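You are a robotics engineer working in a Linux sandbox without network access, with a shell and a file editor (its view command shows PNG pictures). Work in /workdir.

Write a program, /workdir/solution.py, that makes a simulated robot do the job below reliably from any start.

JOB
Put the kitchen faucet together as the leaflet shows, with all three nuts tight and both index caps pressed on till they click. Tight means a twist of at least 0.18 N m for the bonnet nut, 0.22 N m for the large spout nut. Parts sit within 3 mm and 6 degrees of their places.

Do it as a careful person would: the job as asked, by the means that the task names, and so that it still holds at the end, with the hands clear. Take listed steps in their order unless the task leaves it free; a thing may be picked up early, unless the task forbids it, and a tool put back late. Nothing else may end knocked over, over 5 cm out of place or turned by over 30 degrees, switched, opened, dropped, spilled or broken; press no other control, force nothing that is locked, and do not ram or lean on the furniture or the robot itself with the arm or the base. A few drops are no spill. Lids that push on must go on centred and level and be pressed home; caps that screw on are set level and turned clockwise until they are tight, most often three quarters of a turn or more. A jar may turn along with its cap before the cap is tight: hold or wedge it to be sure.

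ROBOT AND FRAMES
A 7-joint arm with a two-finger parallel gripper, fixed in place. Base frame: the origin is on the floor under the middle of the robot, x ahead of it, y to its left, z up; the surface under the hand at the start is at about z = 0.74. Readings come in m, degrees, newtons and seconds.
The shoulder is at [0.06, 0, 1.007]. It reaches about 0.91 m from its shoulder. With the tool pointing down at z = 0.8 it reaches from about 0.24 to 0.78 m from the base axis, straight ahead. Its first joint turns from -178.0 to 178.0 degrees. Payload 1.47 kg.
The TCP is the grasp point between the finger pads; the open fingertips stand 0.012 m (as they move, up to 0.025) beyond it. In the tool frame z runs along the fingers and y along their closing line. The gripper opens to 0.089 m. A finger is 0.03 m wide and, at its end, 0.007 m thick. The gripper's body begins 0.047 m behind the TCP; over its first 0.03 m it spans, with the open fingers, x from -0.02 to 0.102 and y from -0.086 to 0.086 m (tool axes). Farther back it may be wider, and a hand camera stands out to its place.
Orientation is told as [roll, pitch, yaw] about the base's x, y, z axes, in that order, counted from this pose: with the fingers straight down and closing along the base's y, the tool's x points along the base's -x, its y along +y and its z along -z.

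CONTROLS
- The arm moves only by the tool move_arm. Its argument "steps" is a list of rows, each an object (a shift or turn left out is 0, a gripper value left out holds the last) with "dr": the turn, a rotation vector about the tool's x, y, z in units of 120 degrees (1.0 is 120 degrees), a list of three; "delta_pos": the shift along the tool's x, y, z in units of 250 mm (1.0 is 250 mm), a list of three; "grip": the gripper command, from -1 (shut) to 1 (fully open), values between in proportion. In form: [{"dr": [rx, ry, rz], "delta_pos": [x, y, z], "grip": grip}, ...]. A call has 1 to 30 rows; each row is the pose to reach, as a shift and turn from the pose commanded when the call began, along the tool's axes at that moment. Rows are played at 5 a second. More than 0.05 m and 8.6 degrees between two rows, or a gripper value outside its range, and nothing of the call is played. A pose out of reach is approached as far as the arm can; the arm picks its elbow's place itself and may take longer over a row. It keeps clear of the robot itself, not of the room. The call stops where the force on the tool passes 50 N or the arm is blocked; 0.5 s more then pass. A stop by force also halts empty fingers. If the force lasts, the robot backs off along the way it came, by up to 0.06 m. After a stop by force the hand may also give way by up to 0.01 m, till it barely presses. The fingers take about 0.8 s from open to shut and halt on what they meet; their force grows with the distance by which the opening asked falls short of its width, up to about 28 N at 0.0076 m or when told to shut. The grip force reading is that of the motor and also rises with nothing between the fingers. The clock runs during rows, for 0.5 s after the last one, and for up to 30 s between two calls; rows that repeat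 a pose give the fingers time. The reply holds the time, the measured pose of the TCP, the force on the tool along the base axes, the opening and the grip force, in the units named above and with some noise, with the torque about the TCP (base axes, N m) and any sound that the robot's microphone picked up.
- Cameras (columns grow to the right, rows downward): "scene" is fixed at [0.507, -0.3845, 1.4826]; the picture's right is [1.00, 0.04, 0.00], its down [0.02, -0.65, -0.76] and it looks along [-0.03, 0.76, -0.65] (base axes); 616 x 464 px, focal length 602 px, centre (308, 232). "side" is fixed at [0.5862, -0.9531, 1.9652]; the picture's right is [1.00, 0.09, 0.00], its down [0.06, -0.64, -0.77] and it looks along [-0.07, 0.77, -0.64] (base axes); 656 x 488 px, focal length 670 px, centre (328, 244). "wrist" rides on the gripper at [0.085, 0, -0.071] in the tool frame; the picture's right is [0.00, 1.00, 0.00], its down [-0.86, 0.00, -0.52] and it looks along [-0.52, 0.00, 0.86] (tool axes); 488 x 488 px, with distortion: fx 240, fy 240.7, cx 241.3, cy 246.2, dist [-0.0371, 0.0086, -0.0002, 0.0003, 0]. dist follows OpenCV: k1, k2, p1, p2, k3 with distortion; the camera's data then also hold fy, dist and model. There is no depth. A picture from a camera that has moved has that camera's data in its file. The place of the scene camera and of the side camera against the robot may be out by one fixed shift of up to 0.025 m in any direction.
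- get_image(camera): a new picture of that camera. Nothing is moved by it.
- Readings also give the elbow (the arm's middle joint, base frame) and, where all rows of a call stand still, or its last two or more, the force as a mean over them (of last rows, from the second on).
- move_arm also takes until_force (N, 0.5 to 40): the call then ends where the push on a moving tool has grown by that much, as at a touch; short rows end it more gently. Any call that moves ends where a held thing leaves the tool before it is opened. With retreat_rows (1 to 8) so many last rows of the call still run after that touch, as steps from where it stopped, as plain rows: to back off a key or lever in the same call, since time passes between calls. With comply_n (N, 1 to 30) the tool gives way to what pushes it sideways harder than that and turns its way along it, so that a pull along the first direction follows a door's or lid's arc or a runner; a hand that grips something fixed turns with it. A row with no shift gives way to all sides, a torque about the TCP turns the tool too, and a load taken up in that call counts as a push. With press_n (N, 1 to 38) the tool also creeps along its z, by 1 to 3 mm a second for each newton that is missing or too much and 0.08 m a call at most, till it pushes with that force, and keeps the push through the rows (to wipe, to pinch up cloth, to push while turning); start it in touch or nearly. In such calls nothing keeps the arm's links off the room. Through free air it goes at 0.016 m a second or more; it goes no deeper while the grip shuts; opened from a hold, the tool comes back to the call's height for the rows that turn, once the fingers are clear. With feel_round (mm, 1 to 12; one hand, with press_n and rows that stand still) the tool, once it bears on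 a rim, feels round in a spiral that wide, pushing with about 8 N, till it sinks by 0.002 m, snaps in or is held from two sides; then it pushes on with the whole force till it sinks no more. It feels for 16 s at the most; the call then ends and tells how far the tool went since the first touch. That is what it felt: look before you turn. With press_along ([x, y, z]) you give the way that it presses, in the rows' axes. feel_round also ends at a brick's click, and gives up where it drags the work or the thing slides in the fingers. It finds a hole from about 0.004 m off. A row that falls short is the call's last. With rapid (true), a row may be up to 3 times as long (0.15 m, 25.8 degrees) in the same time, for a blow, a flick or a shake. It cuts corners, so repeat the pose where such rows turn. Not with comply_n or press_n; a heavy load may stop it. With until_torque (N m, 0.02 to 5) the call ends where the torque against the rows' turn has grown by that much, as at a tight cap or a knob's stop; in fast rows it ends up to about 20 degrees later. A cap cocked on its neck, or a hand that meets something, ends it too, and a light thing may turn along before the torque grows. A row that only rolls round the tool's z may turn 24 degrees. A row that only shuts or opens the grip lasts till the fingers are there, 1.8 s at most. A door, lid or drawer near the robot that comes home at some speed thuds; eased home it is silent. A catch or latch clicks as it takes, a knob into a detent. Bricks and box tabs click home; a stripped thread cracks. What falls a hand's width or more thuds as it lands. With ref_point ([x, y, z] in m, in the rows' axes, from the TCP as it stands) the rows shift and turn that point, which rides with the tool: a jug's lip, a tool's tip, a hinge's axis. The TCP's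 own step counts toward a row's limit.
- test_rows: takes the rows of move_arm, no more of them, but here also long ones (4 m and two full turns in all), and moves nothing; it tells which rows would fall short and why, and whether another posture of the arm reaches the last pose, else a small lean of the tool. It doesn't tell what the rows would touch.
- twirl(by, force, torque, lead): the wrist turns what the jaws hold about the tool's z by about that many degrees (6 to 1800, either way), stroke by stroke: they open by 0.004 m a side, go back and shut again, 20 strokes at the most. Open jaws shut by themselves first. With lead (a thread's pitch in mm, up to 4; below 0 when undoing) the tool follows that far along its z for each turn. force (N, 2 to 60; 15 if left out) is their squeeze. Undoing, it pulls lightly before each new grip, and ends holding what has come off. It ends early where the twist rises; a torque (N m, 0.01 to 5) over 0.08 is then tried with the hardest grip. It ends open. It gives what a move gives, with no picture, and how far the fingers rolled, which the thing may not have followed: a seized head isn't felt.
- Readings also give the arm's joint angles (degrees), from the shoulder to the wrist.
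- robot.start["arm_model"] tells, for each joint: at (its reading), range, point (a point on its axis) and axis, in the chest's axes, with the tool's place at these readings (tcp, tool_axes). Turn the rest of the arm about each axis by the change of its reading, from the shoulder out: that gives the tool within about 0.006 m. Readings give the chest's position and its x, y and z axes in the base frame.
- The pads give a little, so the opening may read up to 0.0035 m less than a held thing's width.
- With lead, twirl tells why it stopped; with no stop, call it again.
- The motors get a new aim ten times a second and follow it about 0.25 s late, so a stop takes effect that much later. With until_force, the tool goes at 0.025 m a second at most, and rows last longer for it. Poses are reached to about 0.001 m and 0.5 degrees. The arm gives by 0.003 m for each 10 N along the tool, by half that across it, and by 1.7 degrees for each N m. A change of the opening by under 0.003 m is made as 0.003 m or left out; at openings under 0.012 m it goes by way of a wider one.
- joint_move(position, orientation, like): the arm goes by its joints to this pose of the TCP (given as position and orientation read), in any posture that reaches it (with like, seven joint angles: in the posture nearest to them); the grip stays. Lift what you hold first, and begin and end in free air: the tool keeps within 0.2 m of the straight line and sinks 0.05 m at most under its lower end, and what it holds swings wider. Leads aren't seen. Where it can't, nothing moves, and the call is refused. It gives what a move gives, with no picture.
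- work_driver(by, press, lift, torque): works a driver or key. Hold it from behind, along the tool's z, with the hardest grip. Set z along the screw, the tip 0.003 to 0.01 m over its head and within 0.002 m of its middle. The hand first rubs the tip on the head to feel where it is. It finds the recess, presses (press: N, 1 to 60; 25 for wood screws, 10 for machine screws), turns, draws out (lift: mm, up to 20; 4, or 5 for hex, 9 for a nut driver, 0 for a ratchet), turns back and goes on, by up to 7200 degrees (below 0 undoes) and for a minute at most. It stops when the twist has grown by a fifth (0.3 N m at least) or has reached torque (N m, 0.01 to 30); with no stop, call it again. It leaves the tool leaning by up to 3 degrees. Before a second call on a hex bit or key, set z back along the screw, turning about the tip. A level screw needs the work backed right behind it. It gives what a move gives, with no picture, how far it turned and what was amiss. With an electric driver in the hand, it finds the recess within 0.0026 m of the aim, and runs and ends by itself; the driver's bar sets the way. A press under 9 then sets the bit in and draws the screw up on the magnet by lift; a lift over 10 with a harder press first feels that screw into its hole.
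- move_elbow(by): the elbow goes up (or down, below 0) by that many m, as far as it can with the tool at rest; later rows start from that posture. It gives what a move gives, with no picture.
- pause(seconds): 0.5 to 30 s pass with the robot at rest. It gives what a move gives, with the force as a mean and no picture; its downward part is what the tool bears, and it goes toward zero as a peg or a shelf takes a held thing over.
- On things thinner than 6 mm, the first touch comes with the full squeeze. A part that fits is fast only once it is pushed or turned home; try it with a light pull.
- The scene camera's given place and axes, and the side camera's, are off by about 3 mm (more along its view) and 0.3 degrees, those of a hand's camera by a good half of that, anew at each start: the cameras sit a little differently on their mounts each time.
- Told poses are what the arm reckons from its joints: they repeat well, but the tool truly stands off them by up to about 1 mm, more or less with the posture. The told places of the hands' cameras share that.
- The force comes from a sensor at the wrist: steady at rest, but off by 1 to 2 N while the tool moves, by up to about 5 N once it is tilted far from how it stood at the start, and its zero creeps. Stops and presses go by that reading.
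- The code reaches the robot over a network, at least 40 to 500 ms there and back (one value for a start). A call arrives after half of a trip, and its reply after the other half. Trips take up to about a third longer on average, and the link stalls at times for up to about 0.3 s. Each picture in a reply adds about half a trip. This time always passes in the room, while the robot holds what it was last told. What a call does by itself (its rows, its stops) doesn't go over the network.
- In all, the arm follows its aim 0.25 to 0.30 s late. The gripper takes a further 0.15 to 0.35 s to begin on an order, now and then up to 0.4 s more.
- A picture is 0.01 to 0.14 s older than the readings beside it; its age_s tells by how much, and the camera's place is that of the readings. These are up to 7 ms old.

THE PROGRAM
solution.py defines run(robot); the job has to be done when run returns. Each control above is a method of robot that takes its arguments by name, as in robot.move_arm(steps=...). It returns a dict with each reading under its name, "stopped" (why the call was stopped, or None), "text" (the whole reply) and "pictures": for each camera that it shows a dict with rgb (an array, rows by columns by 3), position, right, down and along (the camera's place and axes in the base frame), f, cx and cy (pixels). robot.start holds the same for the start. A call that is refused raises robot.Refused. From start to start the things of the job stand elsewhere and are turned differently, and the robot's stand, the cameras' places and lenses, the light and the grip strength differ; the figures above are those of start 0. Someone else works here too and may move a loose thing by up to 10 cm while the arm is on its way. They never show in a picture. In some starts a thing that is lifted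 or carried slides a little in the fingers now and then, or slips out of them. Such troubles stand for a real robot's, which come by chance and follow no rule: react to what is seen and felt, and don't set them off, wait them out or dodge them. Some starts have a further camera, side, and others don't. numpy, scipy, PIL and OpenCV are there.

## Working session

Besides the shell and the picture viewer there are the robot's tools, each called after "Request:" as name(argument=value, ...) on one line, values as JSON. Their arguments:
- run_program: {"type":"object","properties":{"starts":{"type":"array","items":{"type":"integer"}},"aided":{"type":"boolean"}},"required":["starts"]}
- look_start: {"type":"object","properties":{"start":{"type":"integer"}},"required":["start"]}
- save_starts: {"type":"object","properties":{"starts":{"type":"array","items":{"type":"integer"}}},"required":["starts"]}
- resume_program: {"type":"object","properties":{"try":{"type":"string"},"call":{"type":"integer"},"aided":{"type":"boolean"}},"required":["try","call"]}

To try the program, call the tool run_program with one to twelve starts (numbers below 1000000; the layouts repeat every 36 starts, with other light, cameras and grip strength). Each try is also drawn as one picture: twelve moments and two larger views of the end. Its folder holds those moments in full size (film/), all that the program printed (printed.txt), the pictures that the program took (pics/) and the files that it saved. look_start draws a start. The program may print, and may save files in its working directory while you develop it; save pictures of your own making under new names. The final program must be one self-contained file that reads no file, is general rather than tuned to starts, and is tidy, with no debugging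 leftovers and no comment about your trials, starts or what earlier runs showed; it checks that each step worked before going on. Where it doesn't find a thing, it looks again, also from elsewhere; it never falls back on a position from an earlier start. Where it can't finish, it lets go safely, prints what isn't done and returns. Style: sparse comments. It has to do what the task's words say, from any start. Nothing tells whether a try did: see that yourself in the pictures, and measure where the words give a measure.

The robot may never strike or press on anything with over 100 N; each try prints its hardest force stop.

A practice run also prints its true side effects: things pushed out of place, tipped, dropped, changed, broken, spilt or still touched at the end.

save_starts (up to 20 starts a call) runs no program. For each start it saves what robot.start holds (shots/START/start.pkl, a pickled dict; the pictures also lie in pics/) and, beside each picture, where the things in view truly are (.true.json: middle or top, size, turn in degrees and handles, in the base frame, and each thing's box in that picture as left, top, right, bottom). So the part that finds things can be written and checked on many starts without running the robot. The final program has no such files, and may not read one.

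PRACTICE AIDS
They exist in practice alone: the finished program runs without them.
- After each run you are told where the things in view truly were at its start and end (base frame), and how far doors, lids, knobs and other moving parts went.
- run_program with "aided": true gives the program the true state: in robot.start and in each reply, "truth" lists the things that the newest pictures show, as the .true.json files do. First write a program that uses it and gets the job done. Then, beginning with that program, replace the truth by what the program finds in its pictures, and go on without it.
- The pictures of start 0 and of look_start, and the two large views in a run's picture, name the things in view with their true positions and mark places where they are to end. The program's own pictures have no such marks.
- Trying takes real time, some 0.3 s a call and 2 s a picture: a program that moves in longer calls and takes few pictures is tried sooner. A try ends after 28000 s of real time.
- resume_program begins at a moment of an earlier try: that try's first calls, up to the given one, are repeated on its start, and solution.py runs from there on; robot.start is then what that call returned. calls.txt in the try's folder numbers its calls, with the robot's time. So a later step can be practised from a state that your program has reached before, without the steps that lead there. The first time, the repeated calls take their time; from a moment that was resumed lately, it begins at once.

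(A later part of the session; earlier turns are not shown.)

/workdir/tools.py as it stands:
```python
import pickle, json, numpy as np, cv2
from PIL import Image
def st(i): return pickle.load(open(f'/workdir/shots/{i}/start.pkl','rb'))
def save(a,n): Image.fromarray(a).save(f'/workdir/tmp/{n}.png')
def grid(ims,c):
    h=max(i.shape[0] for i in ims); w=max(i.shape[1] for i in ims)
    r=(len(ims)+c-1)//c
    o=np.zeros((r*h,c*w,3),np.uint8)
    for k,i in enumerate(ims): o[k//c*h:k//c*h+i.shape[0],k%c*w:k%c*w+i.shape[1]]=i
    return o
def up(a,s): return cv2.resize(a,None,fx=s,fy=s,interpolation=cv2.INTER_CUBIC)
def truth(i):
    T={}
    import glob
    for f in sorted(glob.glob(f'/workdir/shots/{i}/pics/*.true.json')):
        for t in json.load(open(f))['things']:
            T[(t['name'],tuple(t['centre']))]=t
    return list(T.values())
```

```bash
cd /workdir; python3 -c "
from tools import *
for i in range(36):
    T=truth(i)
    print(i,[ (t['name'],t['centre'],t['yaw'],t['size']) for t in T if 'leaf' in t['name'] or 'goose' in t['name']],len(T))
for t in truth(1): print(t)
"
```

```text
0 [('gooseneck spout', [0.71, 0.101, 0.852], -45.0, [0.03, 0.138, 0.218]), ('faucet leaflet', [0.677, 0.431, 0.873], -45.0, [0.42, 0.193, 0.265])] 12
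1 [('gooseneck spout', [0.78, 0.031, 0.852], -45.0, [0.03, 0.138, 0.218])] 11
2 [('gooseneck spout', [0.78, 0.101, 0.852], -45.0, [0.03, 0.138, 0.218])] 11
3 [('gooseneck spout', [0.78, 0.101, 0.852], -45.0, [0.03, 0.138, 0.218]), ('faucet leaflet', [0.749, 0.427, 0.873], -44.0, [0.42, 0.193, 0.265])] 12
4 [('gooseneck spout', [0.568, 0.172, 0.852], -45.0, [0.03, 0.138, 0.218])] 11
5 [('gooseneck spout', [0.78, -0.04, 0.852], -45.0, [0.03, 0.138, 0.218])] 11
6 [('gooseneck spout', [0.745, 0.066, 0.852], -45.0, [0.03, 0.138, 0.218])] 11
7 [('gooseneck spout', [0.78, 0.031, 0.852], -45.0, [0.03, 0.138, 0.218])] 11
8 [('gooseneck spout', [0.745, 0.137, 0.852], -45.0, [0.03, 0.138, 0.218])] 11
9 [('gooseneck spout', [0.71, 0.172, 0.852], -45.0, [0.03, 0.138, 0.218])] 11
10 [('gooseneck spout', [0.816, -0.005, 0.852], -45.0, [0.03, 0.138, 0.218])] 11
11 [('gooseneck spout', [0.71, 0.172, 0.852], -45.0, [0.03, 0.138, 0.218])] 11
12 [('gooseneck spout', [0.745, 0.207, 0.852], -45.0, [0.03, 0.138, 0.218])] 11
13 [('gooseneck spout', [0.71, 0.101, 0.852], -45.0, [0.03, 0.138, 0.218]), ('faucet leaflet', [0.667, 0.454, 0.873], -45.0, [0.42, 0.193, 0.265])] 12
14 [('gooseneck spout', [0.816, -0.005, 0.852], -45.0, [0.03, 0.138, 0.218]), ('faucet leaflet', [0.79, 0.335, 0.873], -47.0, [0.42, 0.193, 0.265])] 12
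15 [('gooseneck spout', [0.674, 0.137, 0.852], -45.0, [0.03, 0.138, 0.218]), ('faucet leaflet', [0.6, 0.505, 0.873], -45.0, [0.42, 0.193, 0.265])] 12
16 [('gooseneck spout', [0.71, 0.031, 0.852], -45.0, [0.03, 0.138, 0.218])] 11
17 [('gooseneck spout', [0.745, 0.137, 0.852], -45.0, [0.03, 0.138, 0.218])] 11
18 [('gooseneck spout', [0.851, 0.101, 0.852], -45.0, [0.03, 0.138, 0.218])] 11
19 [('gooseneck spout', [0.816, 0.066, 0.852], -45.0, [0.03, 0.138, 0.218])] 11
20 [('gooseneck spout', [0.816, 0.137, 0.852], -45.0, [0.03, 0.138, 0.218])] 11
21 [('gooseneck spout', [0.574, -0.23, 0.852], -90.0, [0.03, 0.138, 0.218]), ('faucet leaflet', [0.79, 0.095, 0.873], -90.0, [0.42, 0.193, 0.265])] 12
22 [('gooseneck spout', [0.73, 0.474, 0.852], 0.0, [0.03, 0.138, 0.218])] 11
23 [('gooseneck spout', [0.78, 0.172, 0.852], -45.0, [0.03, 0.138, 0.218])] 11
24 [('gooseneck spout', [0.674, 0.066, 0.852], -45.0, [0.03, 0.138, 0.218]), ('faucet leaflet', [0.646, 0.381, 0.873], -44.0, [0.42, 0.193, 0.265])] 12
25 [('gooseneck spout', [0.71, 0.031, 0.852], -45.0, [0.03, 0.138, 0.218]), ('faucet leaflet', [0.688, 0.362, 0.873], -45.0, [0.42, 0.193, 0.265])] 12
26 [('gooseneck spout', [0.851, 0.031, 0.852], -45.0, [0.03, 0.138, 0.218])] 11
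27 [('gooseneck spout', [0.745, 0.207, 0.852], -45.0, [0.03, 0.138, 0.218])] 11
28 [('gooseneck spout', [0.816, 0.066, 0.852], -45.0, [0.03, 0.138, 0.218])] 11
29 [('gooseneck spout', [0.78, 0.031, 0.852], -45.0, [0.03, 0.138, 0.218])] 11
30 [('gooseneck spout', [0.71, 0.101, 0.852], -45.0, [0.03, 0.138, 0.218])] 11
31 [('gooseneck spout', [0.816, 0.137, 0.852], -45.0, [0.03, 0.138, 0.218])] 11
32 [('gooseneck spout', [0.574, -0.03, 0.852], -90.0, [0.03, 0.138, 0.218])] 11
33 [('gooseneck spout', [0.78, 0.101, 0.852], -45.0, [0.03, 0.138, 0.218])] 11
34 [('gooseneck spout', [0.78, 0.031, 0.852], -45.0, [0.03, 0.138, 0.218])] 11
35 [('gooseneck spout', [0.816, 0.066, 0.852], -45.0, [0.03, 0.138, 0.218])] 11
{'name': 'hot cartridge', 'centre': [0.466, 0.271, 0.777], 'size': [0.026, 0.026, 0.074], 'yaw': -68.0, 'tilt': 0, 'foot_top_z': [0.74, 0.814], 'box': [393, 191, 427, 215]}
{'name': 'faucet knob', 'centre': [0.298, 0.344, 0.752], 'size': [0.047, 0.045, 0.024], 'yaw': -9.0, 'tilt': 0, 'foot_top_z': [0.74, 0.764], 'box': [470, 63, 491, 103]}
{'name': 'cold cartridge', 'centre': [0.389, 0.502, 0.777], 'size': [0.026, 0.026, 0.074], 'yaw': 16.0, 'tilt': 0, 'foot_top_z': [0.74, 0.814]}
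{'name': 'faucet knob', 'centre': [0.781, 0.142, 0.752], 'size': [0.047, 0.045, 0.024], 'yaw': 36.0, 'tilt': 0, 'foot_top_z': [0.74, 0.764], 'box': [291, 317, 313, 336]}
{'name': 'spout bushing', 'centre': [0.592, 0.13, 0.756], 'size': [0.034, 0.032, 0.032], 'yaw': 126.0, 'tilt': 0, 'foot_top_z': [0.74, 0.772], 'box': [301, 251, 320, 273]}
{'name': 'gooseneck spout', 'centre': [0.78, 0.031, 0.852], 'size': [0.03, 0.138, 0.218], 'yaw': -45.0, 'tilt': 2, 'foot_top_z': [0.741, 0.963], 'box': [231, 342, 283, 423]}
{'name': 'bonnet nut', 'centre': [0.379, 0.241, 0.752], 'size': [0.037, 0.043, 0.024], 'yaw': -163.0, 'tilt': 0, 'foot_top_z': [0.74, 0.764], 'box': [382, 129, 418, 160]}
{'name': 'hot index cap', 'centre': [0.502, 0.467, 0.747], 'size': [0.019, 0.019, 0.014], 'yaw': 162.0, 'tilt': 0, 'foot_top_z': [0.74, 0.754], 'box': [488, 212, 493, 221]}
{'name': 'bonnet nut', 'centre': [0.614, 0.016, 0.752], 'size': [0.037, 0.043, 0.024], 'yaw': 152.0, 'tilt': 0, 'foot_top_z': [0.74, 0.764], 'box': [241, 256, 260, 280]}
{'name': 'cold index cap', 'centre': [0.66, 0.093, 0.747], 'size': [0.019, 0.019, 0.014], 'yaw': 29.0, 'tilt': 0, 'foot_top_z': [0.74, 0.754], 'box': [281, 279, 291, 290]}
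{'name': 'large spout nut', 'centre': [0.508, 0.09, 0.751], 'size': [0.045, 0.052, 0.022], 'yaw': 9.0, 'tilt': 0, 'foot_top_z': [0.74, 0.762], 'box': [278, 205, 309, 235]}
```

View /workdir/runs/003_start1/pics/000_scene.png

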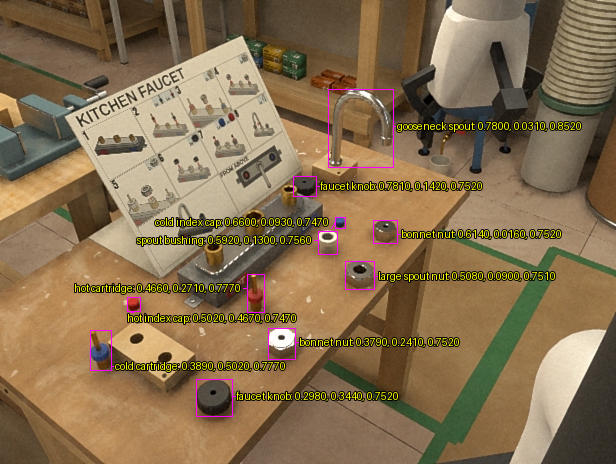

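```bash
cd /workdir; python3 -c "
from tools import *
img=np.full((900,1400,3),255,np.uint8)
col={'hot cartridge':(255,0,0),'cold cartridge':(0,0,255),'faucet knob':(0,0,0),'spout bushing':(0,200,0),'bonnet nut':(128,128,128),'large spout nut':(200,100,0),'hot index cap':(255,100,200),'cold index cap':(0,200,255),'gooseneck spout':(200,0,200)}
for i in range(36):
    T=truth(i)
    S=[t for t in T if 'goose' in t['name']][0]
    a=np.radians(S['yaw']); R=np.array([[np.cos(a),np.sin(a)],[-np.sin(a),np.cos(a)]])
    f=lambda p:R@(np.array(p[:2])-S['centre'][:2])+[0.27,-0.1]
    rs=[(round(float(np.hypot(*t['centre'][:2])),2),t['name']) for t in T if 'leaflet' not in t['name'] and 'goose' not in t['name']]
    print(i,'rob',f([0,0]).round(3),S['yaw'],round(np.hypot(*S['centre'][:2]),3),min(rs),sorted(rs)[-2:],[ (t['name'],t['tilt']) for t in T if t['tilt']>3],[f(t['centre']).round(3) for t in T if 'leaf' in t['name']])
    for t in T:
        if t['name'] in col:
            p=f(t['centre']); cv2.circle(img,(int(700+p[0]*1000),int(150-p[1]*1000)),int(t['size'][0]*500),col[t['name']],2)
    p=f([0,0]); cv2.drawMarker(img,(int(700+p[0]*1000),int(150-p[1]*1000)),(0,0,0))
cv2.drawMarker(img,(700,150),(255,0,0))
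save(img,'a')
"
```

```text
0 rob [-0.161 -0.673] -45.0 0.717 (0.47, 'faucet knob') [(0.69, 'bonnet nut'), (0.77, 'hot cartridge')] [] [array([0.013, 0.11 ])]
1 rob [-0.26  -0.673] -45.0 0.781 (0.45, 'bonnet nut') [(0.69, 'hot index cap'), (0.79, 'faucet knob')] [] []
2 rob [-0.21  -0.723] -45.0 0.787 (0.52, 'cold index cap') [(0.75, 'faucet knob'), (0.81, 'hot cartridge')] [] []
3 rob [-0.21  -0.723] -45.0 0.787 (0.49, 'bonnet nut') [(0.76, 'spout bushing'), (0.78, 'faucet knob')] [] [array([0.018, 0.109])]
4 rob [-0.01  -0.623] -45.0 0.593 (0.41, 'bonnet nut') [(0.53, 'hot cartridge'), (0.67, 'cold cartridge')] [('cold cartridge', 4)] []
5 rob [-0.31  -0.623] -45.0 0.781 (0.47, 'faucet knob') [(0.72, 'faucet knob'), (0.9, 'cold index cap')] [] []
6 rob [-0.21  -0.673] -45.0 0.748 (0.43, 'cold cartridge') [(0.7, 'bonnet nut'), (0.73, 'faucet knob')] [] []
7 rob [-0.26  -0.673] -45.0 0.781 (0.43, 'hot index cap') [(0.7, 'cold index cap'), (0.79, 'faucet knob')] [] []
8 rob [-0.16  -0.724] -45.0 0.757 (0.46, 'spout bushing') [(0.72, 'hot index cap'), (0.78, 'bonnet nut')] [] []
9 rob [-0.11  -0.724] -45.0 0.731 (0.49, 'bonnet nut') [(0.66, 'large spout nut'), (0.85, 'faucet knob')] [] []
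10 rob [-0.311 -0.673] -45.0 0.816 (0.44, 'faucet knob') [(0.69, 'cold cartridge'), (0.75, 'bonnet nut')] [] []
11 rob [-0.11  -0.724] -45.0 0.731 (0.47, 'hot index cap') [(0.67, 'bonnet nut'), (0.87, 'cold index cap')] [] []
12 rob [-0.11  -0.773] -45.0 0.773 (0.58, 'faucet knob') [(0.71, 'faucet knob'), (0.83, 'hot index cap')] [] []
13 rob [-0.161 -0.673] -45.0 0.717 (0.42, 'faucet knob') [(0.7, 'faucet knob'), (0.74, 'large spout nut')] [] [array([-0.01 ,  0.119])]
14 rob [-0.311 -0.673] -45.0 0.816 (0.44, 'hot index cap') [(0.67, 'hot cartridge'), (0.72, 'spout bushing')] [] [array([0.011, 0.122])]
15 rob [-0.11  -0.673] -45.0 0.688 (0.45, 'cold cartridge') [(0.6, 'faucet knob'), (0.62, 'faucet knob')] [] [array([-0.043,  0.108])]
16 rob [-0.21  -0.624] -45.0 0.711 (0.39, 'faucet knob') [(0.61, 'hot cartridge'), (0.62, 'bonnet nut')] [] []
17 rob [-0.16  -0.724] -45.0 0.757 (0.55, 'spout bushing') [(0.76, 'cold cartridge'), (0.86, 'faucet knob')] [] []
18 rob [-0.26  -0.773] -45.0 0.857 (0.54, 'faucet knob') [(0.77, 'faucet knob'), (0.86, 'cold index cap')] [] []
19 rob [-0.26  -0.724] -45.0 0.819 (0.45, 'hot index cap') [(0.76, 'bonnet nut'), (0.82, 'faucet knob')] [] []
20 rob [-0.21  -0.774] -45.0 0.827 (0.53, 'spout bushing') [(0.76, 'faucet knob'), (0.79, 'cold cartridge')] [] []
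21 rob [ 0.04  -0.674] -90.0 0.618 (0.44, 'large spout nut') [(0.73, 'hot cartridge'), (0.74, 'bonnet nut')] [] [array([-0.055,  0.116])]
22 rob [-0.46  -0.574] 0.0 0.87 (0.46, 'bonnet nut') [(0.76, 'faucet knob'), (0.82, 'cold index cap')] [] []
23 rob [-0.16  -0.773] -45.0 0.799 (0.54, 'large spout nut') [(0.72, 'bonnet nut'), (0.84, 'cold cartridge')] [] []
24 rob [-0.16  -0.623] -45.0 0.677 (0.4, 'faucet knob') [(0.62, 'hot cartridge'), (0.73, 'cold cartridge')] [] [array([0.027, 0.103])]
25 rob [-0.21  -0.624] -45.0 0.711 (0.41, 'faucet knob') [(0.6, 'faucet knob'), (0.66, 'bonnet nut')] [] [array([0.02 , 0.118])]
26 rob [-0.31  -0.724] -45.0 0.852 (0.48, 'hot index cap') [(0.74, 'bonnet nut'), (0.76, 'spout bushing')] [] []
27 rob [-0.11  -0.773] -45.0 0.773 (0.57, 'bonnet nut') [(0.74, 'faucet knob'), (0.79, 'faucet knob')] [] []
28 rob [-0.26  -0.724] -45.0 0.819 (0.49, 'bonnet nut') [(0.67, 'faucet knob'), (0.77, 'bonnet nut')] [] []
29 rob [-0.26  -0.673] -45.0 0.781 (0.44, 'cold index cap') [(0.73, 'hot cartridge'), (0.79, 'bonnet nut')] [] []
30 rob [-0.161 -0.673] -45.0 0.717 (0.4, 'bonnet nut') [(0.6, 'faucet knob'), (0.6, 'spout bushing')] [] []
31 rob [-0.21  -0.774] -45.0 0.827 (0.54, 'hot cartridge') [(0.73, 'faucet knob'), (0.78, 'cold index cap')] [] []
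32 rob [ 0.24  -0.674] -90.0 0.575 (0.49, 'spout bushing') [(0.72, 'bonnet nut'), (0.74, 'cold cartridge')] [] []
33 rob [-0.21  -0.723] -45.0 0.787 (0.55, 'bonnet nut') [(0.72, 'cold index cap'), (0.79, 'hot index cap')] [] []
34 rob [-0.26  -0.673] -45.0 0.781 (0.43, 'hot cartridge') [(0.72, 'bonnet nut'), (0.77, 'large spout nut')] [] []
35 rob [-0.26  -0.724] -45.0 0.819 (0.48, 'faucet knob') [(0.69, 'cold index cap'), (0.77, 'spout bushing')] [('cold cartridge', 81)] []
```

View /workdir/tmp/a.png

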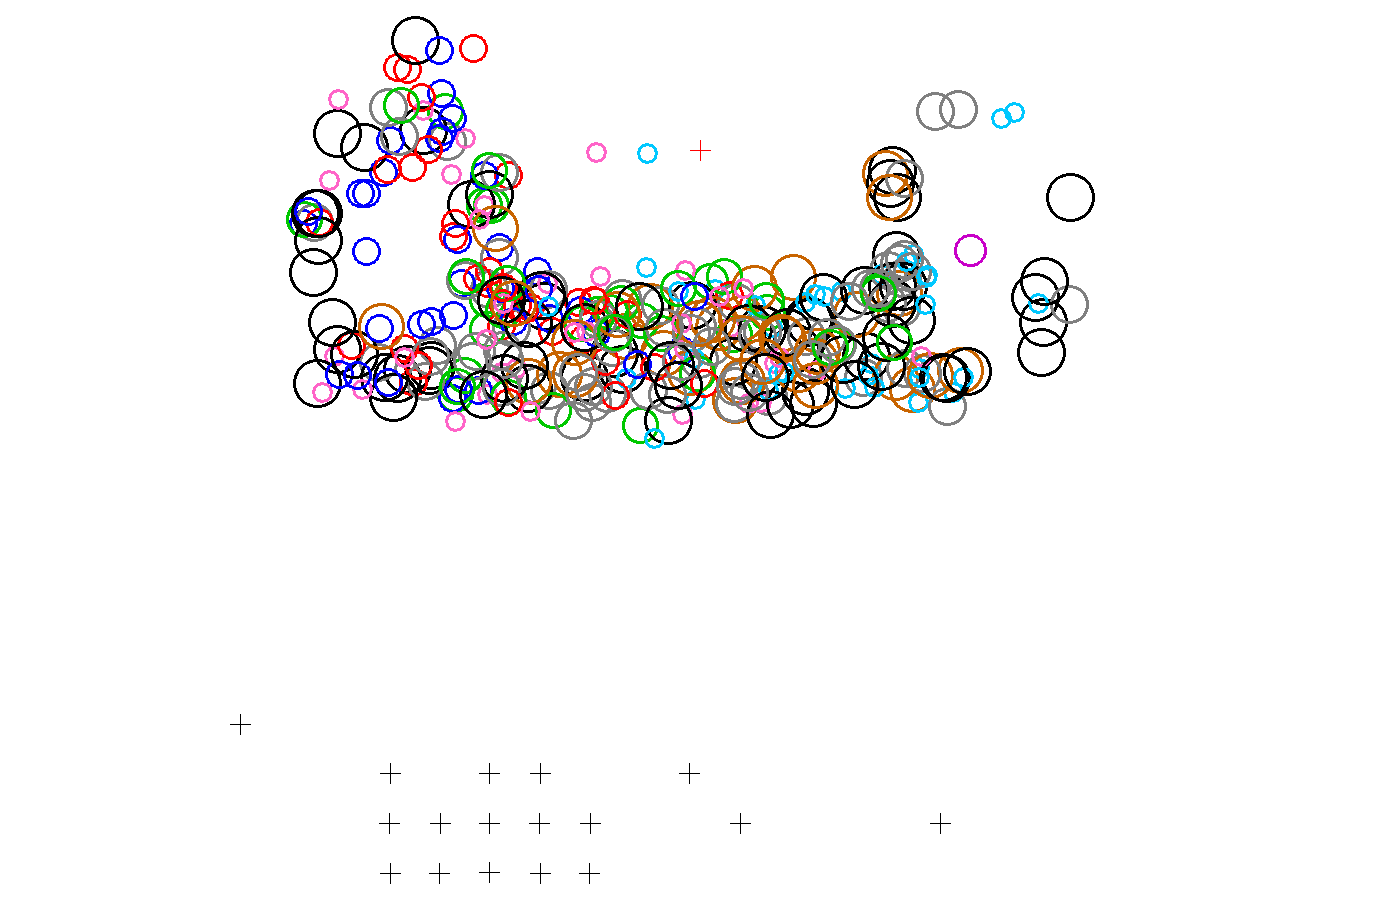

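```bash
cd /workdir; python3 -c "
from tools import *
def rect(i,cam='scene',z=0.75,s=800):
    T=truth(i); S=[t for t in T if 'goose' in t['name']][0]
    a=np.radians(S['yaw']); R=np.array([[np.cos(a),np.sin(a)],[-np.sin(a),np.cos(a)]])
    u,v=np.meshgrid(np.arange(-0.48,0.48,1/s),np.arange(0.22,-0.34,-1/s))
    P=(np.stack([u,v],-1)-[0.27,-0.1])@R+S['centre'][:2]
    P=np.concatenate([P,np.full(u.shape+(1,),z)],-1)
    c=st(i)['pictures'][cam]; d=P-c['position']
    x=d@c['right']/(d@c['along'])*c['f']+c['cx']; y=d@c['down']/(d@c['along'])*c['f']+c['cy']
    o=cv2.remap(c['rgb'],x.astype('f4'),y.astype('f4'),cv2.INTER_CUBIC)
    cv2.putText(o,str(i),(5,25),0,1,(0,255,0),2)
    for t in T:
        p=R@(np.array(t['centre'][:2])-S['centre'][:2])+[0.27,-0.1]
        cv2.circle(o,(int((p[0]+.48)*s),int((.22-p[1])*s)),3,(0,255,0),-1)
    return o
save(grid([rect(i) for i in [5,9,11,12,35,4]],2),'a')
for i in range(36):
    T=truth(i); S=[t for t in T if 'goose' in t['name']][0]
    a=np.radians(S['yaw']); R=np.array([[np.cos(a),np.sin(a)],[-np.sin(a),np.cos(a)]])
    for t in T:
        p=R@(np.array(t['centre'][:2])-S['centre'][:2])+[0.27,-0.1]
        if 'leaf' in t['name'] or 'goose' in t['name']: continue
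        r=np.hypot(*t['centre'][:2])
        if p[1]>-0.01 or r>0.79 or t['foot_top_z'][0]>0.741 or t['tilt']>1 or p[0]>0.3: print(i,t['name'],p.round(3),round(r,2),t['foot_top_z'],t['tilt'])
"
```

```text
0 hot cartridge [-0.303  0.082] 0.77 [0.74, 0.814] 0
0 bonnet nut [-0.253  0.008] 0.69 [0.74, 0.764] 0
1 faucet knob [ 0.192 -0.021] 0.79 [0.74, 0.764] 0
1 hot index cap [-0.235  0.012] 0.69 [0.74, 0.754] 0
2 hot cartridge [-0.292  0.08 ] 0.81 [0.74, 0.814] 0
2 faucet knob [-0.277  0.02 ] 0.75 [0.74, 0.764] 0
3 faucet knob [ 0.344 -0.172] 0.78 [0.74, 0.764] 0
3 spout bushing [-0.255  0.039] 0.76 [0.74, 0.772] 0
4 cold cartridge [-0.317 -0.022] 0.67 [0.74, 0.816] 4
5 cold index cap [0.301 0.032] 0.9 [0.74, 0.754] 0
6 faucet knob [ 0.341 -0.203] 0.73 [0.74, 0.764] 0
7 cold cartridge [-0.26   0.012] 0.69 [0.74, 0.814] 0
7 faucet knob [ 0.336 -0.147] 0.79 [0.74, 0.764] 0
8 hot index cap [-0.103 -0.002] 0.72 [0.74, 0.754] 0
8 bonnet nut [ 0.37  -0.154] 0.78 [0.74, 0.764] 0
9 faucet knob [-0.284  0.109] 0.85 [0.74, 0.764] 0
10 cold cartridge [-0.258  0.019] 0.69 [0.74, 0.814] 0
11 cold index cap [0.315 0.038] 0.87 [0.74, 0.754] 0
12 hot index cap [-0.277  0.039] 0.83 [0.74, 0.754] 0
13 faucet knob [-0.336  0.003] 0.7 [0.74, 0.764] 0
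14 hot cartridge [-0.272  0.   ] 0.67 [0.74, 0.814] 0
17 cold cartridge [-0.248  0.032] 0.76 [0.74, 0.814] 0
17 faucet knob [ 0.37  -0.048] 0.86 [0.74, 0.764] 0
18 cold index cap [ 0.339 -0.153] 0.86 [0.74, 0.754] 0
19 faucet knob [ 0.191 -0.034] 0.82 [0.74, 0.764] 0
20 cold cartridge [-0.309  0.01 ] 0.79 [0.74, 0.814] 0
21 bonnet nut [0.235 0.039] 0.74 [0.74, 0.764] 0
22 hot cartridge [-0.227  0.101] 0.71 [0.74, 0.814] 0
22 faucet knob [-0.363  0.017] 0.6 [0.74, 0.764] 0
22 cold index cap [ 0.226 -0.127] 0.82 [0.74, 0.754] 0
23 cold cartridge [-0.258  0.056] 0.84 [0.74, 0.814] 0
24 cold cartridge [-0.26   0.099] 0.73 [0.74, 0.814] 0
26 bonnet nut [-0.301  0.014] 0.74 [0.74, 0.764] 0
29 hot cartridge [-0.279  0.053] 0.73 [0.74, 0.814] 0
29 bonnet nut [ 0.204 -0.029] 0.79 [0.74, 0.764] 0
32 faucet knob [ 0.344 -0.132] 0.55 [0.74, 0.764] 0
32 bonnet nut [0.258 0.041] 0.72 [0.74, 0.764] 0
33 hot index cap [-0.361  0.051] 0.79 [0.74, 0.754] 0
34 bonnet nut [-0.311  0.043] 0.72 [0.74, 0.764] 0
34 cold index cap [-0.052 -0.004] 0.7 [0.74, 0.754] 0
35 cold cartridge [-0.392 -0.062] 0.67 [0.731, 0.778] 81
35 spout bushing [-0.299  0.044] 0.77 [0.74, 0.772] 0
```

View /workdir/tmp/a.png

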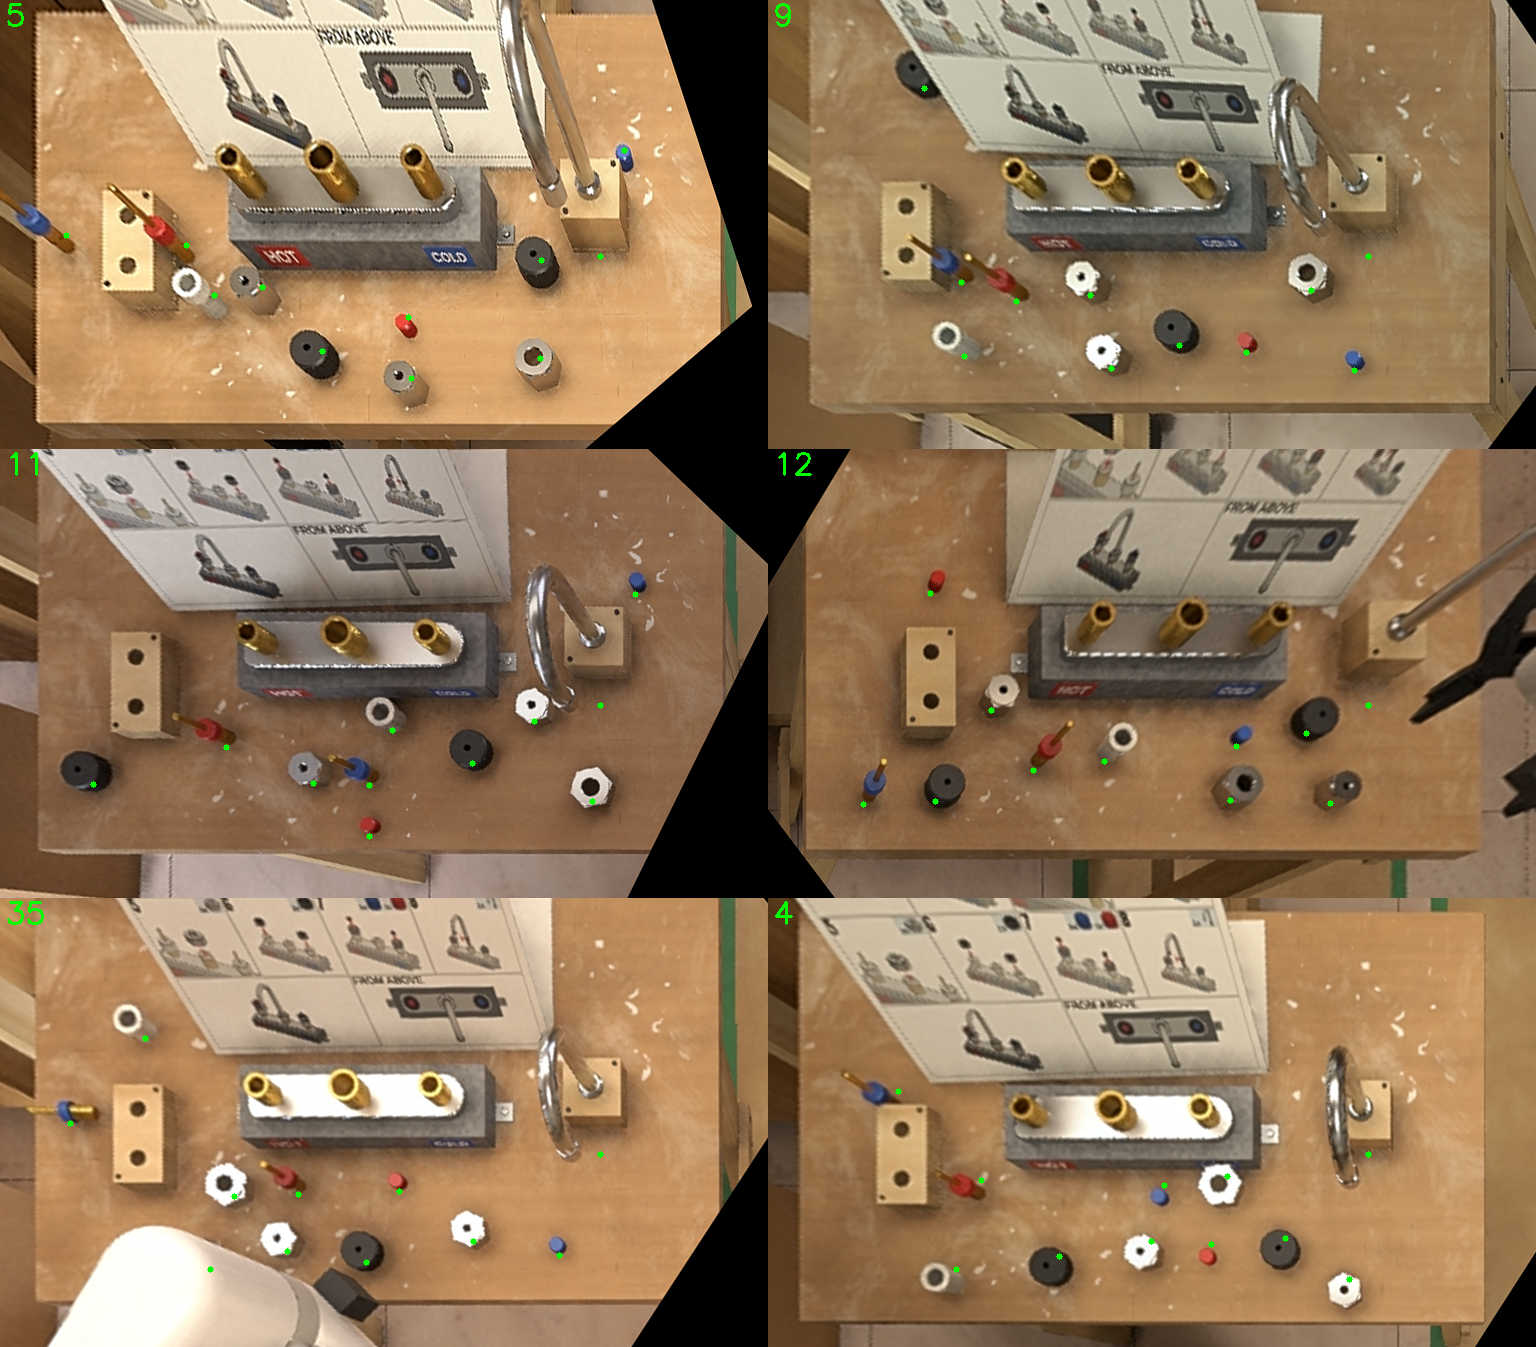

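```bash
cd /workdir; cat > lib0.py <<'E'
import numpy as np, pickle, time
from scipy.spatial.transform import Rotation as Rot
R0=np.diag([-1.,1,-1])
def rot(o): return Rot.from_euler('xyz',o,degrees=True).as_matrix()@R0
def ori(R): return Rot.from_matrix(R@R0).as_euler('xyz',degrees=True)
def down(yaw): return rot([0,0,yaw])
class A:
    def __init__(s,robot):
        s.r=robot; s.n=0; s.log=[]; s.took(robot.start); s.cp,s.cR=s.p.copy(),s.R.copy()
    def took(s,o):
        s.o=o
        if 'position' in o: s.p=np.array(o['position']); s.R=rot(o['orientation'])
        return o
    def rows(s,p,R,grip=None,step=0.04,ang=8,hold=0):
        d=s.cR.T@(np.array(p)-s.cp); w=Rot.from_matrix(s.cR.T@R).as_rotvec(degrees=True)
        n=max(1,int(np.ceil(max(np.linalg.norm(d)/step,np.linalg.norm(w)/ang))))
        out=[]
        for k in list(range(1,n+1))+[n]*hold:
            r={'dr':(w*k/n/120).tolist(),'delta_pos':(d*k/n/.25).tolist()}
            if grip is not None: r['grip']=grip
            out.append(r)
        return out
    def go(s,p,R=None,grip=None,step=0.04,ang=8,hold=0,show=True,**kw):
        R=s.cR if R is None else R
        while True:
            rows=s.rows(p,R,grip,step,ang,hold); part=rows[:30]
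            o=s.took(s.r.move_arm(steps=part,**kw))
            if o['stopped'] or kw.get('press_n') or kw.get('comply_n'):
                s.cp,s.cR=s.p.copy(),s.R.copy(); break
            s.cp=s.cp+s.cR@np.array(part[-1]['delta_pos'])*.25
            s.cR=s.cR@Rot.from_rotvec(np.array(part[-1]['dr'])*120,degrees=True).as_matrix()
            if len(rows)<=30: break
        if show: s.show('go %s %s'%(np.round(p,4),kw))
        return o
    def show(s,tag=''):
        o=s.o
        extra=[l for l in o['text'].split('\n') if not l.startswith(('time','position','orientation','force','ft_torque','width','grasp_force','joint angles','elbow','chest'))]
        print(tag,'| t',o['time'],'p',o['position'],'o',o['orientation'],'F',o['force'],'T',o['ft_torque'],'w',o['width'],o['grasp_force'],'stop',o['stopped'],extra)
    def pic(s,cam='wrist',name=None):
        o=s.r.get_image(camera=cam)
        if name: pickle.dump((o,s.p,s.R),open(name+'.pkl','wb'))
        return o
E
cat > solution.py <<'E'
import sys; sys.path.insert(0,'/workdir')
from lib0 import *
import os
def run(robot):
    a=A(robot)
    print(os.getcwd(), robot.start.keys(), [m for m in dir(robot) if not m.startswith('_')])
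    T=robot.start['truth']; print(T)
    things=T if isinstance(T,list) else T['things']
    S=[t for t in things if 'goose' in t['name']][0]
    y=S['yaw']; an=np.radians(y); R=np.array([[np.cos(an),np.sin(an)],[-np.sin(an),np.cos(an)]])
    W=lambda u,v,z: np.append((np.array([u,v])-[0.27,-0.1])@R+S['centre'][:2],z)
    t0=time.time()
    o=a.go(W(0,-0.12,0.98),down(y+90)); print(o['text'], o.keys(), o.get('pictures',{}).keys(), time.time()-t0)
    o=a.pic(name='e0'); print(o.keys(), o['text'], time.time()-t0)
    a.go(W(0,0.03,0.99),rot([0,0,y+90])@Rot.from_euler('y',-20,degrees=True).as_matrix()); a.pic(name='e1')
    a.go(W(0,0.0,0.98),rot([0,0,y+90])@Rot.from_euler('y',20,degrees=True).as_matrix()); a.pic(name='e2')
    a.go(W(0,-0.045,0.9),down(y+90)); a.pic(name='e3')
    a.go(W(0,-0.045,0.85),down(y+90)); a.pic(name='e4')
    a.go(W(-0.1,-0.045,0.85),down(y+90)); a.pic(name='e5')
    a.go(W(0,-0.17,0.86),down(y+90)); a.pic(name='e6')
    a.pic('scene','e7')
    print(time.time()-t0)
E
```

```text
(no output)
```

Request:
run_program(starts=[0], aided=true)

```text
start 0: the program ran to its end; ended at 16 s after 15 calls; force stops 0; side effects: none; picture: runs/004_start0/film.png
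truly, at the start (base frame, m): hot cartridge middle [0.434, 0.635, 0.777], turned -82.0 degrees; faucet knob middle [0.247, 0.4, 0.752], turned -109.0 degrees; cold cartridge middle [0.389, 0.391, 0.777], turned -98.0 degrees; faucet knob middle [0.546, 0.166, 0.752], turned 4.0 degrees; spout bushing middle [0.484, 0.208, 0.756], turned 122.0 degrees; gooseneck spout middle [0.71, 0.101, 0.852], turned -45.0 degrees; bonnet nut middle [0.417, 0.547, 0.752], turned -176.0 degrees; hot index cap middle [0.306, 0.603, 0.747], turned 79.0 degrees; bonnet nut middle [0.464, 0.14, 0.752], turned -40.0 degrees; cold index cap middle [0.56, 0.09, 0.747], turned -165.0 degrees; large spout nut middle [0.405, 0.283, 0.751], turned -150.0 degrees; faucet leaflet middle [0.677, 0.431, 0.873], turned -45.0 degrees
truly, at the end (base frame, m): hot cartridge middle [0.434, 0.635, 0.777], turned -82.0 degrees; faucet knob middle [0.247, 0.4, 0.752], turned -109.0 degrees; cold cartridge middle [0.389, 0.391, 0.777], turned -98.0 degrees; faucet knob middle [0.546, 0.166, 0.752], turned 4.0 degrees; spout bushing middle [0.484, 0.208, 0.756], turned 122.0 degrees; gooseneck spout middle [0.71, 0.101, 0.852], turned -45.0 degrees; bonnet nut middle [0.417, 0.547, 0.752], turned -176.0 degrees; hot index cap middle [0.306, 0.603, 0.747], turned 79.0 degrees; bonnet nut middle [0.464, 0.14, 0.752], turned -40.0 degrees; cold index cap middle [0.56, 0.09, 0.747], turned -165.0 degrees; large spout nut middle [0.405, 0.283, 0.751], turned -150.0 degrees; faucet leaflet middle [0.677, 0.431, 0.873], turned -45.0 degrees
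truly, parts that move: vise jaw slides from 0 (shut) to 33 (open) mm: 0 at the start, 0 to 0 on the way, 0 at the end; vise crank turns from 0 (shut) to 1980 (open) degrees: 0 at the start, 0 to 0 on the way, 0 at the end
.873], 'size': [0.42, 0.193, 0.265], 'yaw': -45.0, 'tilt': 0, 'foot_top_z': [0.74, 1.005]}]
go [0.5049 0.2778 0.98  ] {} | t 3.3 p [0.5045, 0.2782, 0.9798] o [0.0, 0.1, 45.2] F [-0.3, 0.0, 0.8] T [0.0, -0.01, 0.0] w 0.0888 0.0 stop None ["joints allow a turn about the tool's z of: [360.0, -20.0]"]
time: 3.3
position: [0.5045, 0.2782, 0.9798]
orientation: [0.0, 0.1, 45.2]
force: [-0.3, 0.0, 0.8]
ft_torque: [0.0, -0.01, 0.0]
width: 0.0888
grasp_force: 0.0
joint angles: [147.2, -55.1, -83.7, 98.3, -54.5, 90.5, -157.6]
elbow: [0.2871, -0.0842, 1.1789]
joints allow a turn about the tool's z of: [360.0, -20.0]
chest position: [-0.0003, -0.0001, 1.0071]
chest axes: [[1.0, 0.0, 0.0001], [0.0, 1.0, 0.0], [-0.0001, 0.0, 1.0]] dict_keys(['stopped', 'text', 'time', 'position', 'orientation', 'force', 'ft_torque', 'width', 'grasp_force', 'joint angles', 'elbow', "joints allow a turn about the tool's z of", 'chest position', 'chest axes', 'truth', 'pictures']) dict_keys([]) 1.6443977355957031
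dict_keys(['stopped', 'text', 'taken', 'truth', 'pictures']) taken 2.2710676193237305
go [0.611  0.3838 0.99  ] {} | t 5.1 p [0.6102, 0.3843, 0.9902] o [0.0, -19.7, 45.1] F [0.2, -0.1, 0.1] T [0.0, 0.04, 0.01] w 0.0888 0.0 stop None ["joints allow a turn about the tool's z of: [350.0, -10.0]"]
go [0.5898 0.3626 0.98  ] {} | t 6.5 p [0.6036, 0.3772, 0.9869] o [0.1, -7.1, 45.1] F [0.2, -0.1, -0.1] T [0.01, 0.04, 0.01] w 0.0888 0.0 stop None ['out of reach, approached as far as the arm can: row 2 (row 2: joint 1 at its end (1 is at the shoulder); short by 0.002 m and 3.0 degrees)', "joints allow a turn about the tool's z of: [340.0, -10.0]"]
go [0.558  0.3308 0.9   ] {} | t 8.9 p [0.6004, 0.3756, 0.8949] o [-0.2, -26.9, 45.2] F [0.3, 0.0, 0.2] T [-0.01, 0.05, 0.01] w 0.0888 0.1 stop None ["joints allow a turn about the tool's z of: [340.0, -20.0]"]
go [0.558  0.3308 0.85  ] {} | t 11.1 p [0.618, 0.39, 0.8511] o [-0.2, -26.9, 45.2] F [0.4, -0.2, 0.1] T [0.02, 0.08, 0.02] w 0.0888 0.1 stop None ["joints allow a turn about the tool's z of: [330.0, -20.0]"]
go [0.4873 0.4015 0.85  ] {} | t 13.5 p [0.5465, 0.461, 0.8508] o [-0.2, -26.9, 45.2] F [0.6, -0.4, 0.3] T [0.03, 0.09, 0.04] w 0.0888 0.2 stop None ["joints allow a turn about the tool's z of: [310.0, -30.0]"]
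go [0.4696 0.2424 0.86  ] {} | t 15.5 p [0.5365, 0.3096, 0.8077] o [0.0, -27.5, 45.3] F [1.7, 3.7, 6.3] T [0.09, 0.13, 0.0] w 0.0888 0.1 stop None ["joints allow a turn about the tool's z of: [320.0, -30.0]"]
11.774471759796143
```

View /workdir/runs/004_start0/film.png

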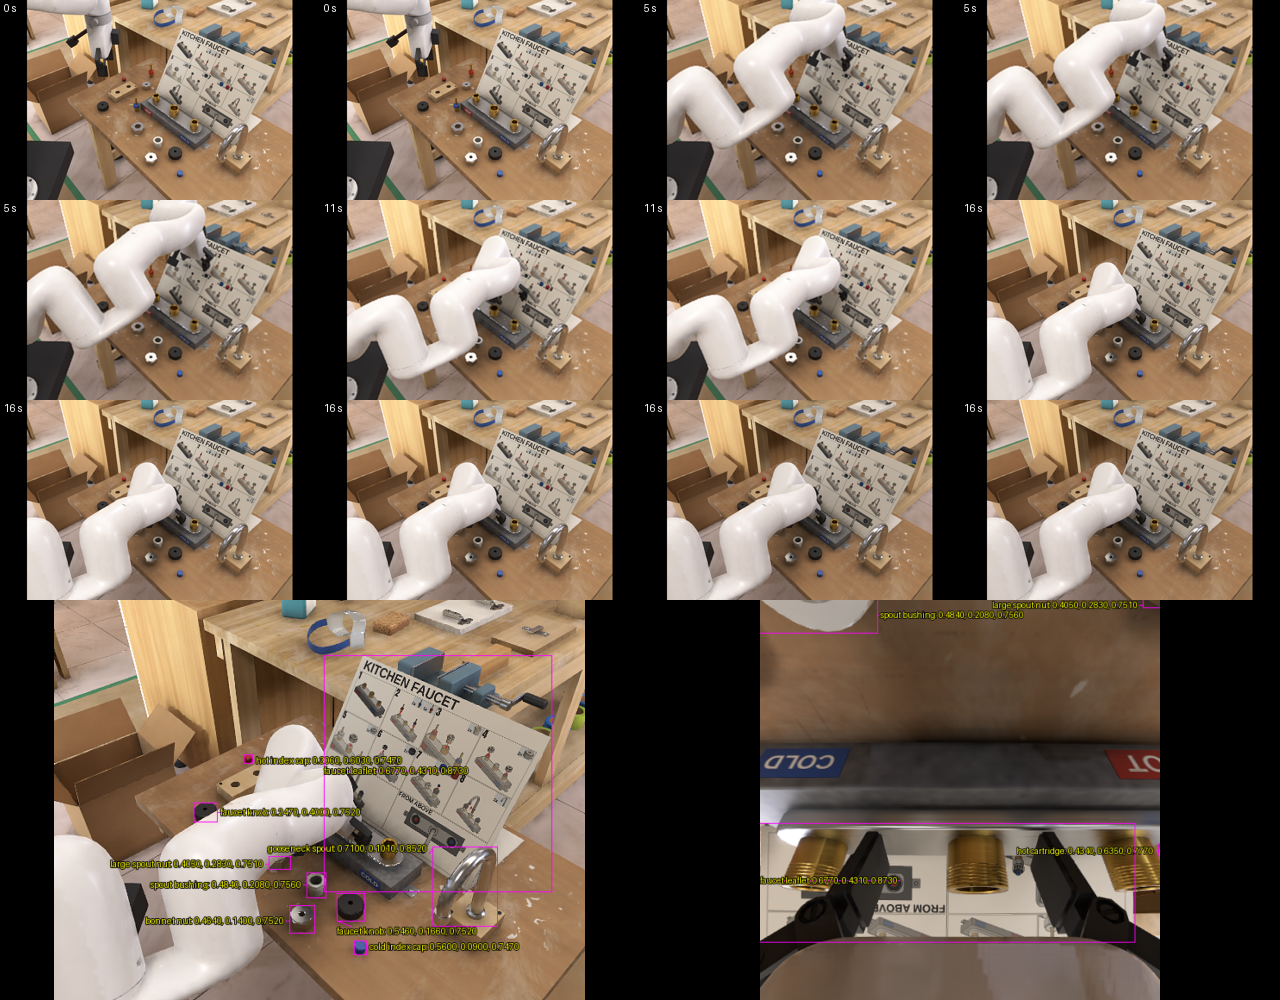

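```bash
cd /workdir; ls -R runs/004_start0 | head -70; head -c 1500 runs/004_start0/printed.txt; cat runs/004_start0/calls.txt | cut -c1-200; python3 -c "
from tools import *
import glob
fs=sorted(glob.glob('runs/004_start0/pics/*wrist.png'))
print(fs)
save(grid([np.array(Image.open(f).convert('RGB')) for f in fs[-7:-1]],3),'a')
"
```

```text
runs/004_start0:
calls.txt
e0.pkl
e1.pkl
e2.pkl
e3.pkl
e4.pkl
e5.pkl
e6.pkl
e7.pkl
film
film.png
pics
printed.txt
solution.py

runs/004_start0/film:
00_0s.png
01_0s.png
02_5s.png
03_5s.png
04_5s.png
05_11s.png
06_11s.png
07_16s.png
08_16s.png
09_16s.png
10_16s.png
11_16s.png

runs/004_start0/pics:
000_scene.json
000_scene.png
000_side.json
000_side.png
000_wrist.json
000_wrist.png
002_wrist.json
002_wrist.png
005_wrist.json
005_wrist.png
007_wrist.json
007_wrist.png
009_wrist.json
009_wrist.png
012_wrist.json
012_wrist.png
014_wrist.json
014_wrist.png
016_wrist.json
016_wrist.png
017_scene.json
017_scene.png
/workdir/runs/004_start0 dict_keys(['stopped', 'text', 'time', 'position', 'orientation', 'force', 'ft_torque', 'width', 'grasp_force', 'joint angles', 'elbow', 'chest position', 'chest axes', 'truth', 'pictures', 'arm_model']) ['Refused', 'start']
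[{'name': 'hot cartridge', 'centre': [0.434, 0.635, 0.777], 'size': [0.026, 0.026, 0.074], 'yaw': -82.0, 'tilt': 0, 'foot_top_z': [0.74, 0.814]}, {'name': 'faucet knob', 'centre': [0.247, 0.4, 0.752], 'size': [0.047, 0.045, 0.024], 'yaw': -109.0, 'tilt': 0, 'foot_top_z': [0.74, 0.764]}, {'name': 'cold cartridge', 'centre': [0.389, 0.391, 0.777], 'size': [0.026, 0.026, 0.074], 'yaw': -98.0, 'tilt': 0, 'foot_top_z': [0.74, 0.814]}, {'name': 'faucet knob', 'centre': [0.546, 0.166, 0.752], 'size': [0.047, 0.045, 0.024], 'yaw': 4.0, 'tilt': 0, 'foot_top_z': [0.74, 0.764]}, {'name': 'spout bushing', 'centre': [0.484, 0.208, 0.756], 'size': [0.034, 0.032, 0.032], 'yaw': 122.0, 'tilt': 0, 'foot_top_z': [0.74, 0.772]}, {'name': 'gooseneck spout', 'centre': [0.71, 0.101, 0.852], 'size': [0.03, 0.138, 0.218], 'yaw': -45.0, 'tilt': 2, 'foot_top_z': [0.741, 0.963]}, {'name': 'bonnet nut', 'centre': [0.417, 0.547, 0.752], 'size': [0.037, 0.043, 0.024], 'yaw': -176.0, 'tilt': 0, 'foot_top_z': [0.74, 0.764]}, {'name': 'hot index cap', 'centre': [0.306, 0.603, 0.747], 'size': [0.019, 0.019, 0.014], 'yaw': 79.0, 'tilt': 0, 'foot_top_z': [0.74, 0.754]}, {'name': 'bonnet nut', 'centre': [0.464, 0.14, 0.752], 'size': [0.037, 0.043, 0.024], 'yaw': -40.01 3.3 s move_arm
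2 3.5 s get_image
3 5.1 s move_arm
4 5.3 s get_image
5 6.5 s move_arm
6 6.7 s get_image
7 8.9 s move_arm
8 9.1 s get_image
9 11.1 s move_arm
10 11.3 s get_image
11 13.5 s move_arm
12 13.7 s get_image
13 15.5 s move_arm
14 15.7 s get_image
15 16.0 s get_image
['runs/004_start0/pics/000_wrist.png', 'runs/004_start0/pics/002_wrist.png', 'runs/004_start0/pics/005_wrist.png', 'runs/004_start0/pics/007_wrist.png', 'runs/004_start0/pics/009_wrist.png', 'runs/004_start0/pics/012_wrist.png', 'runs/004_start0/pics/014_wrist.png', 'runs/004_start0/pics/016_wrist.png']
```

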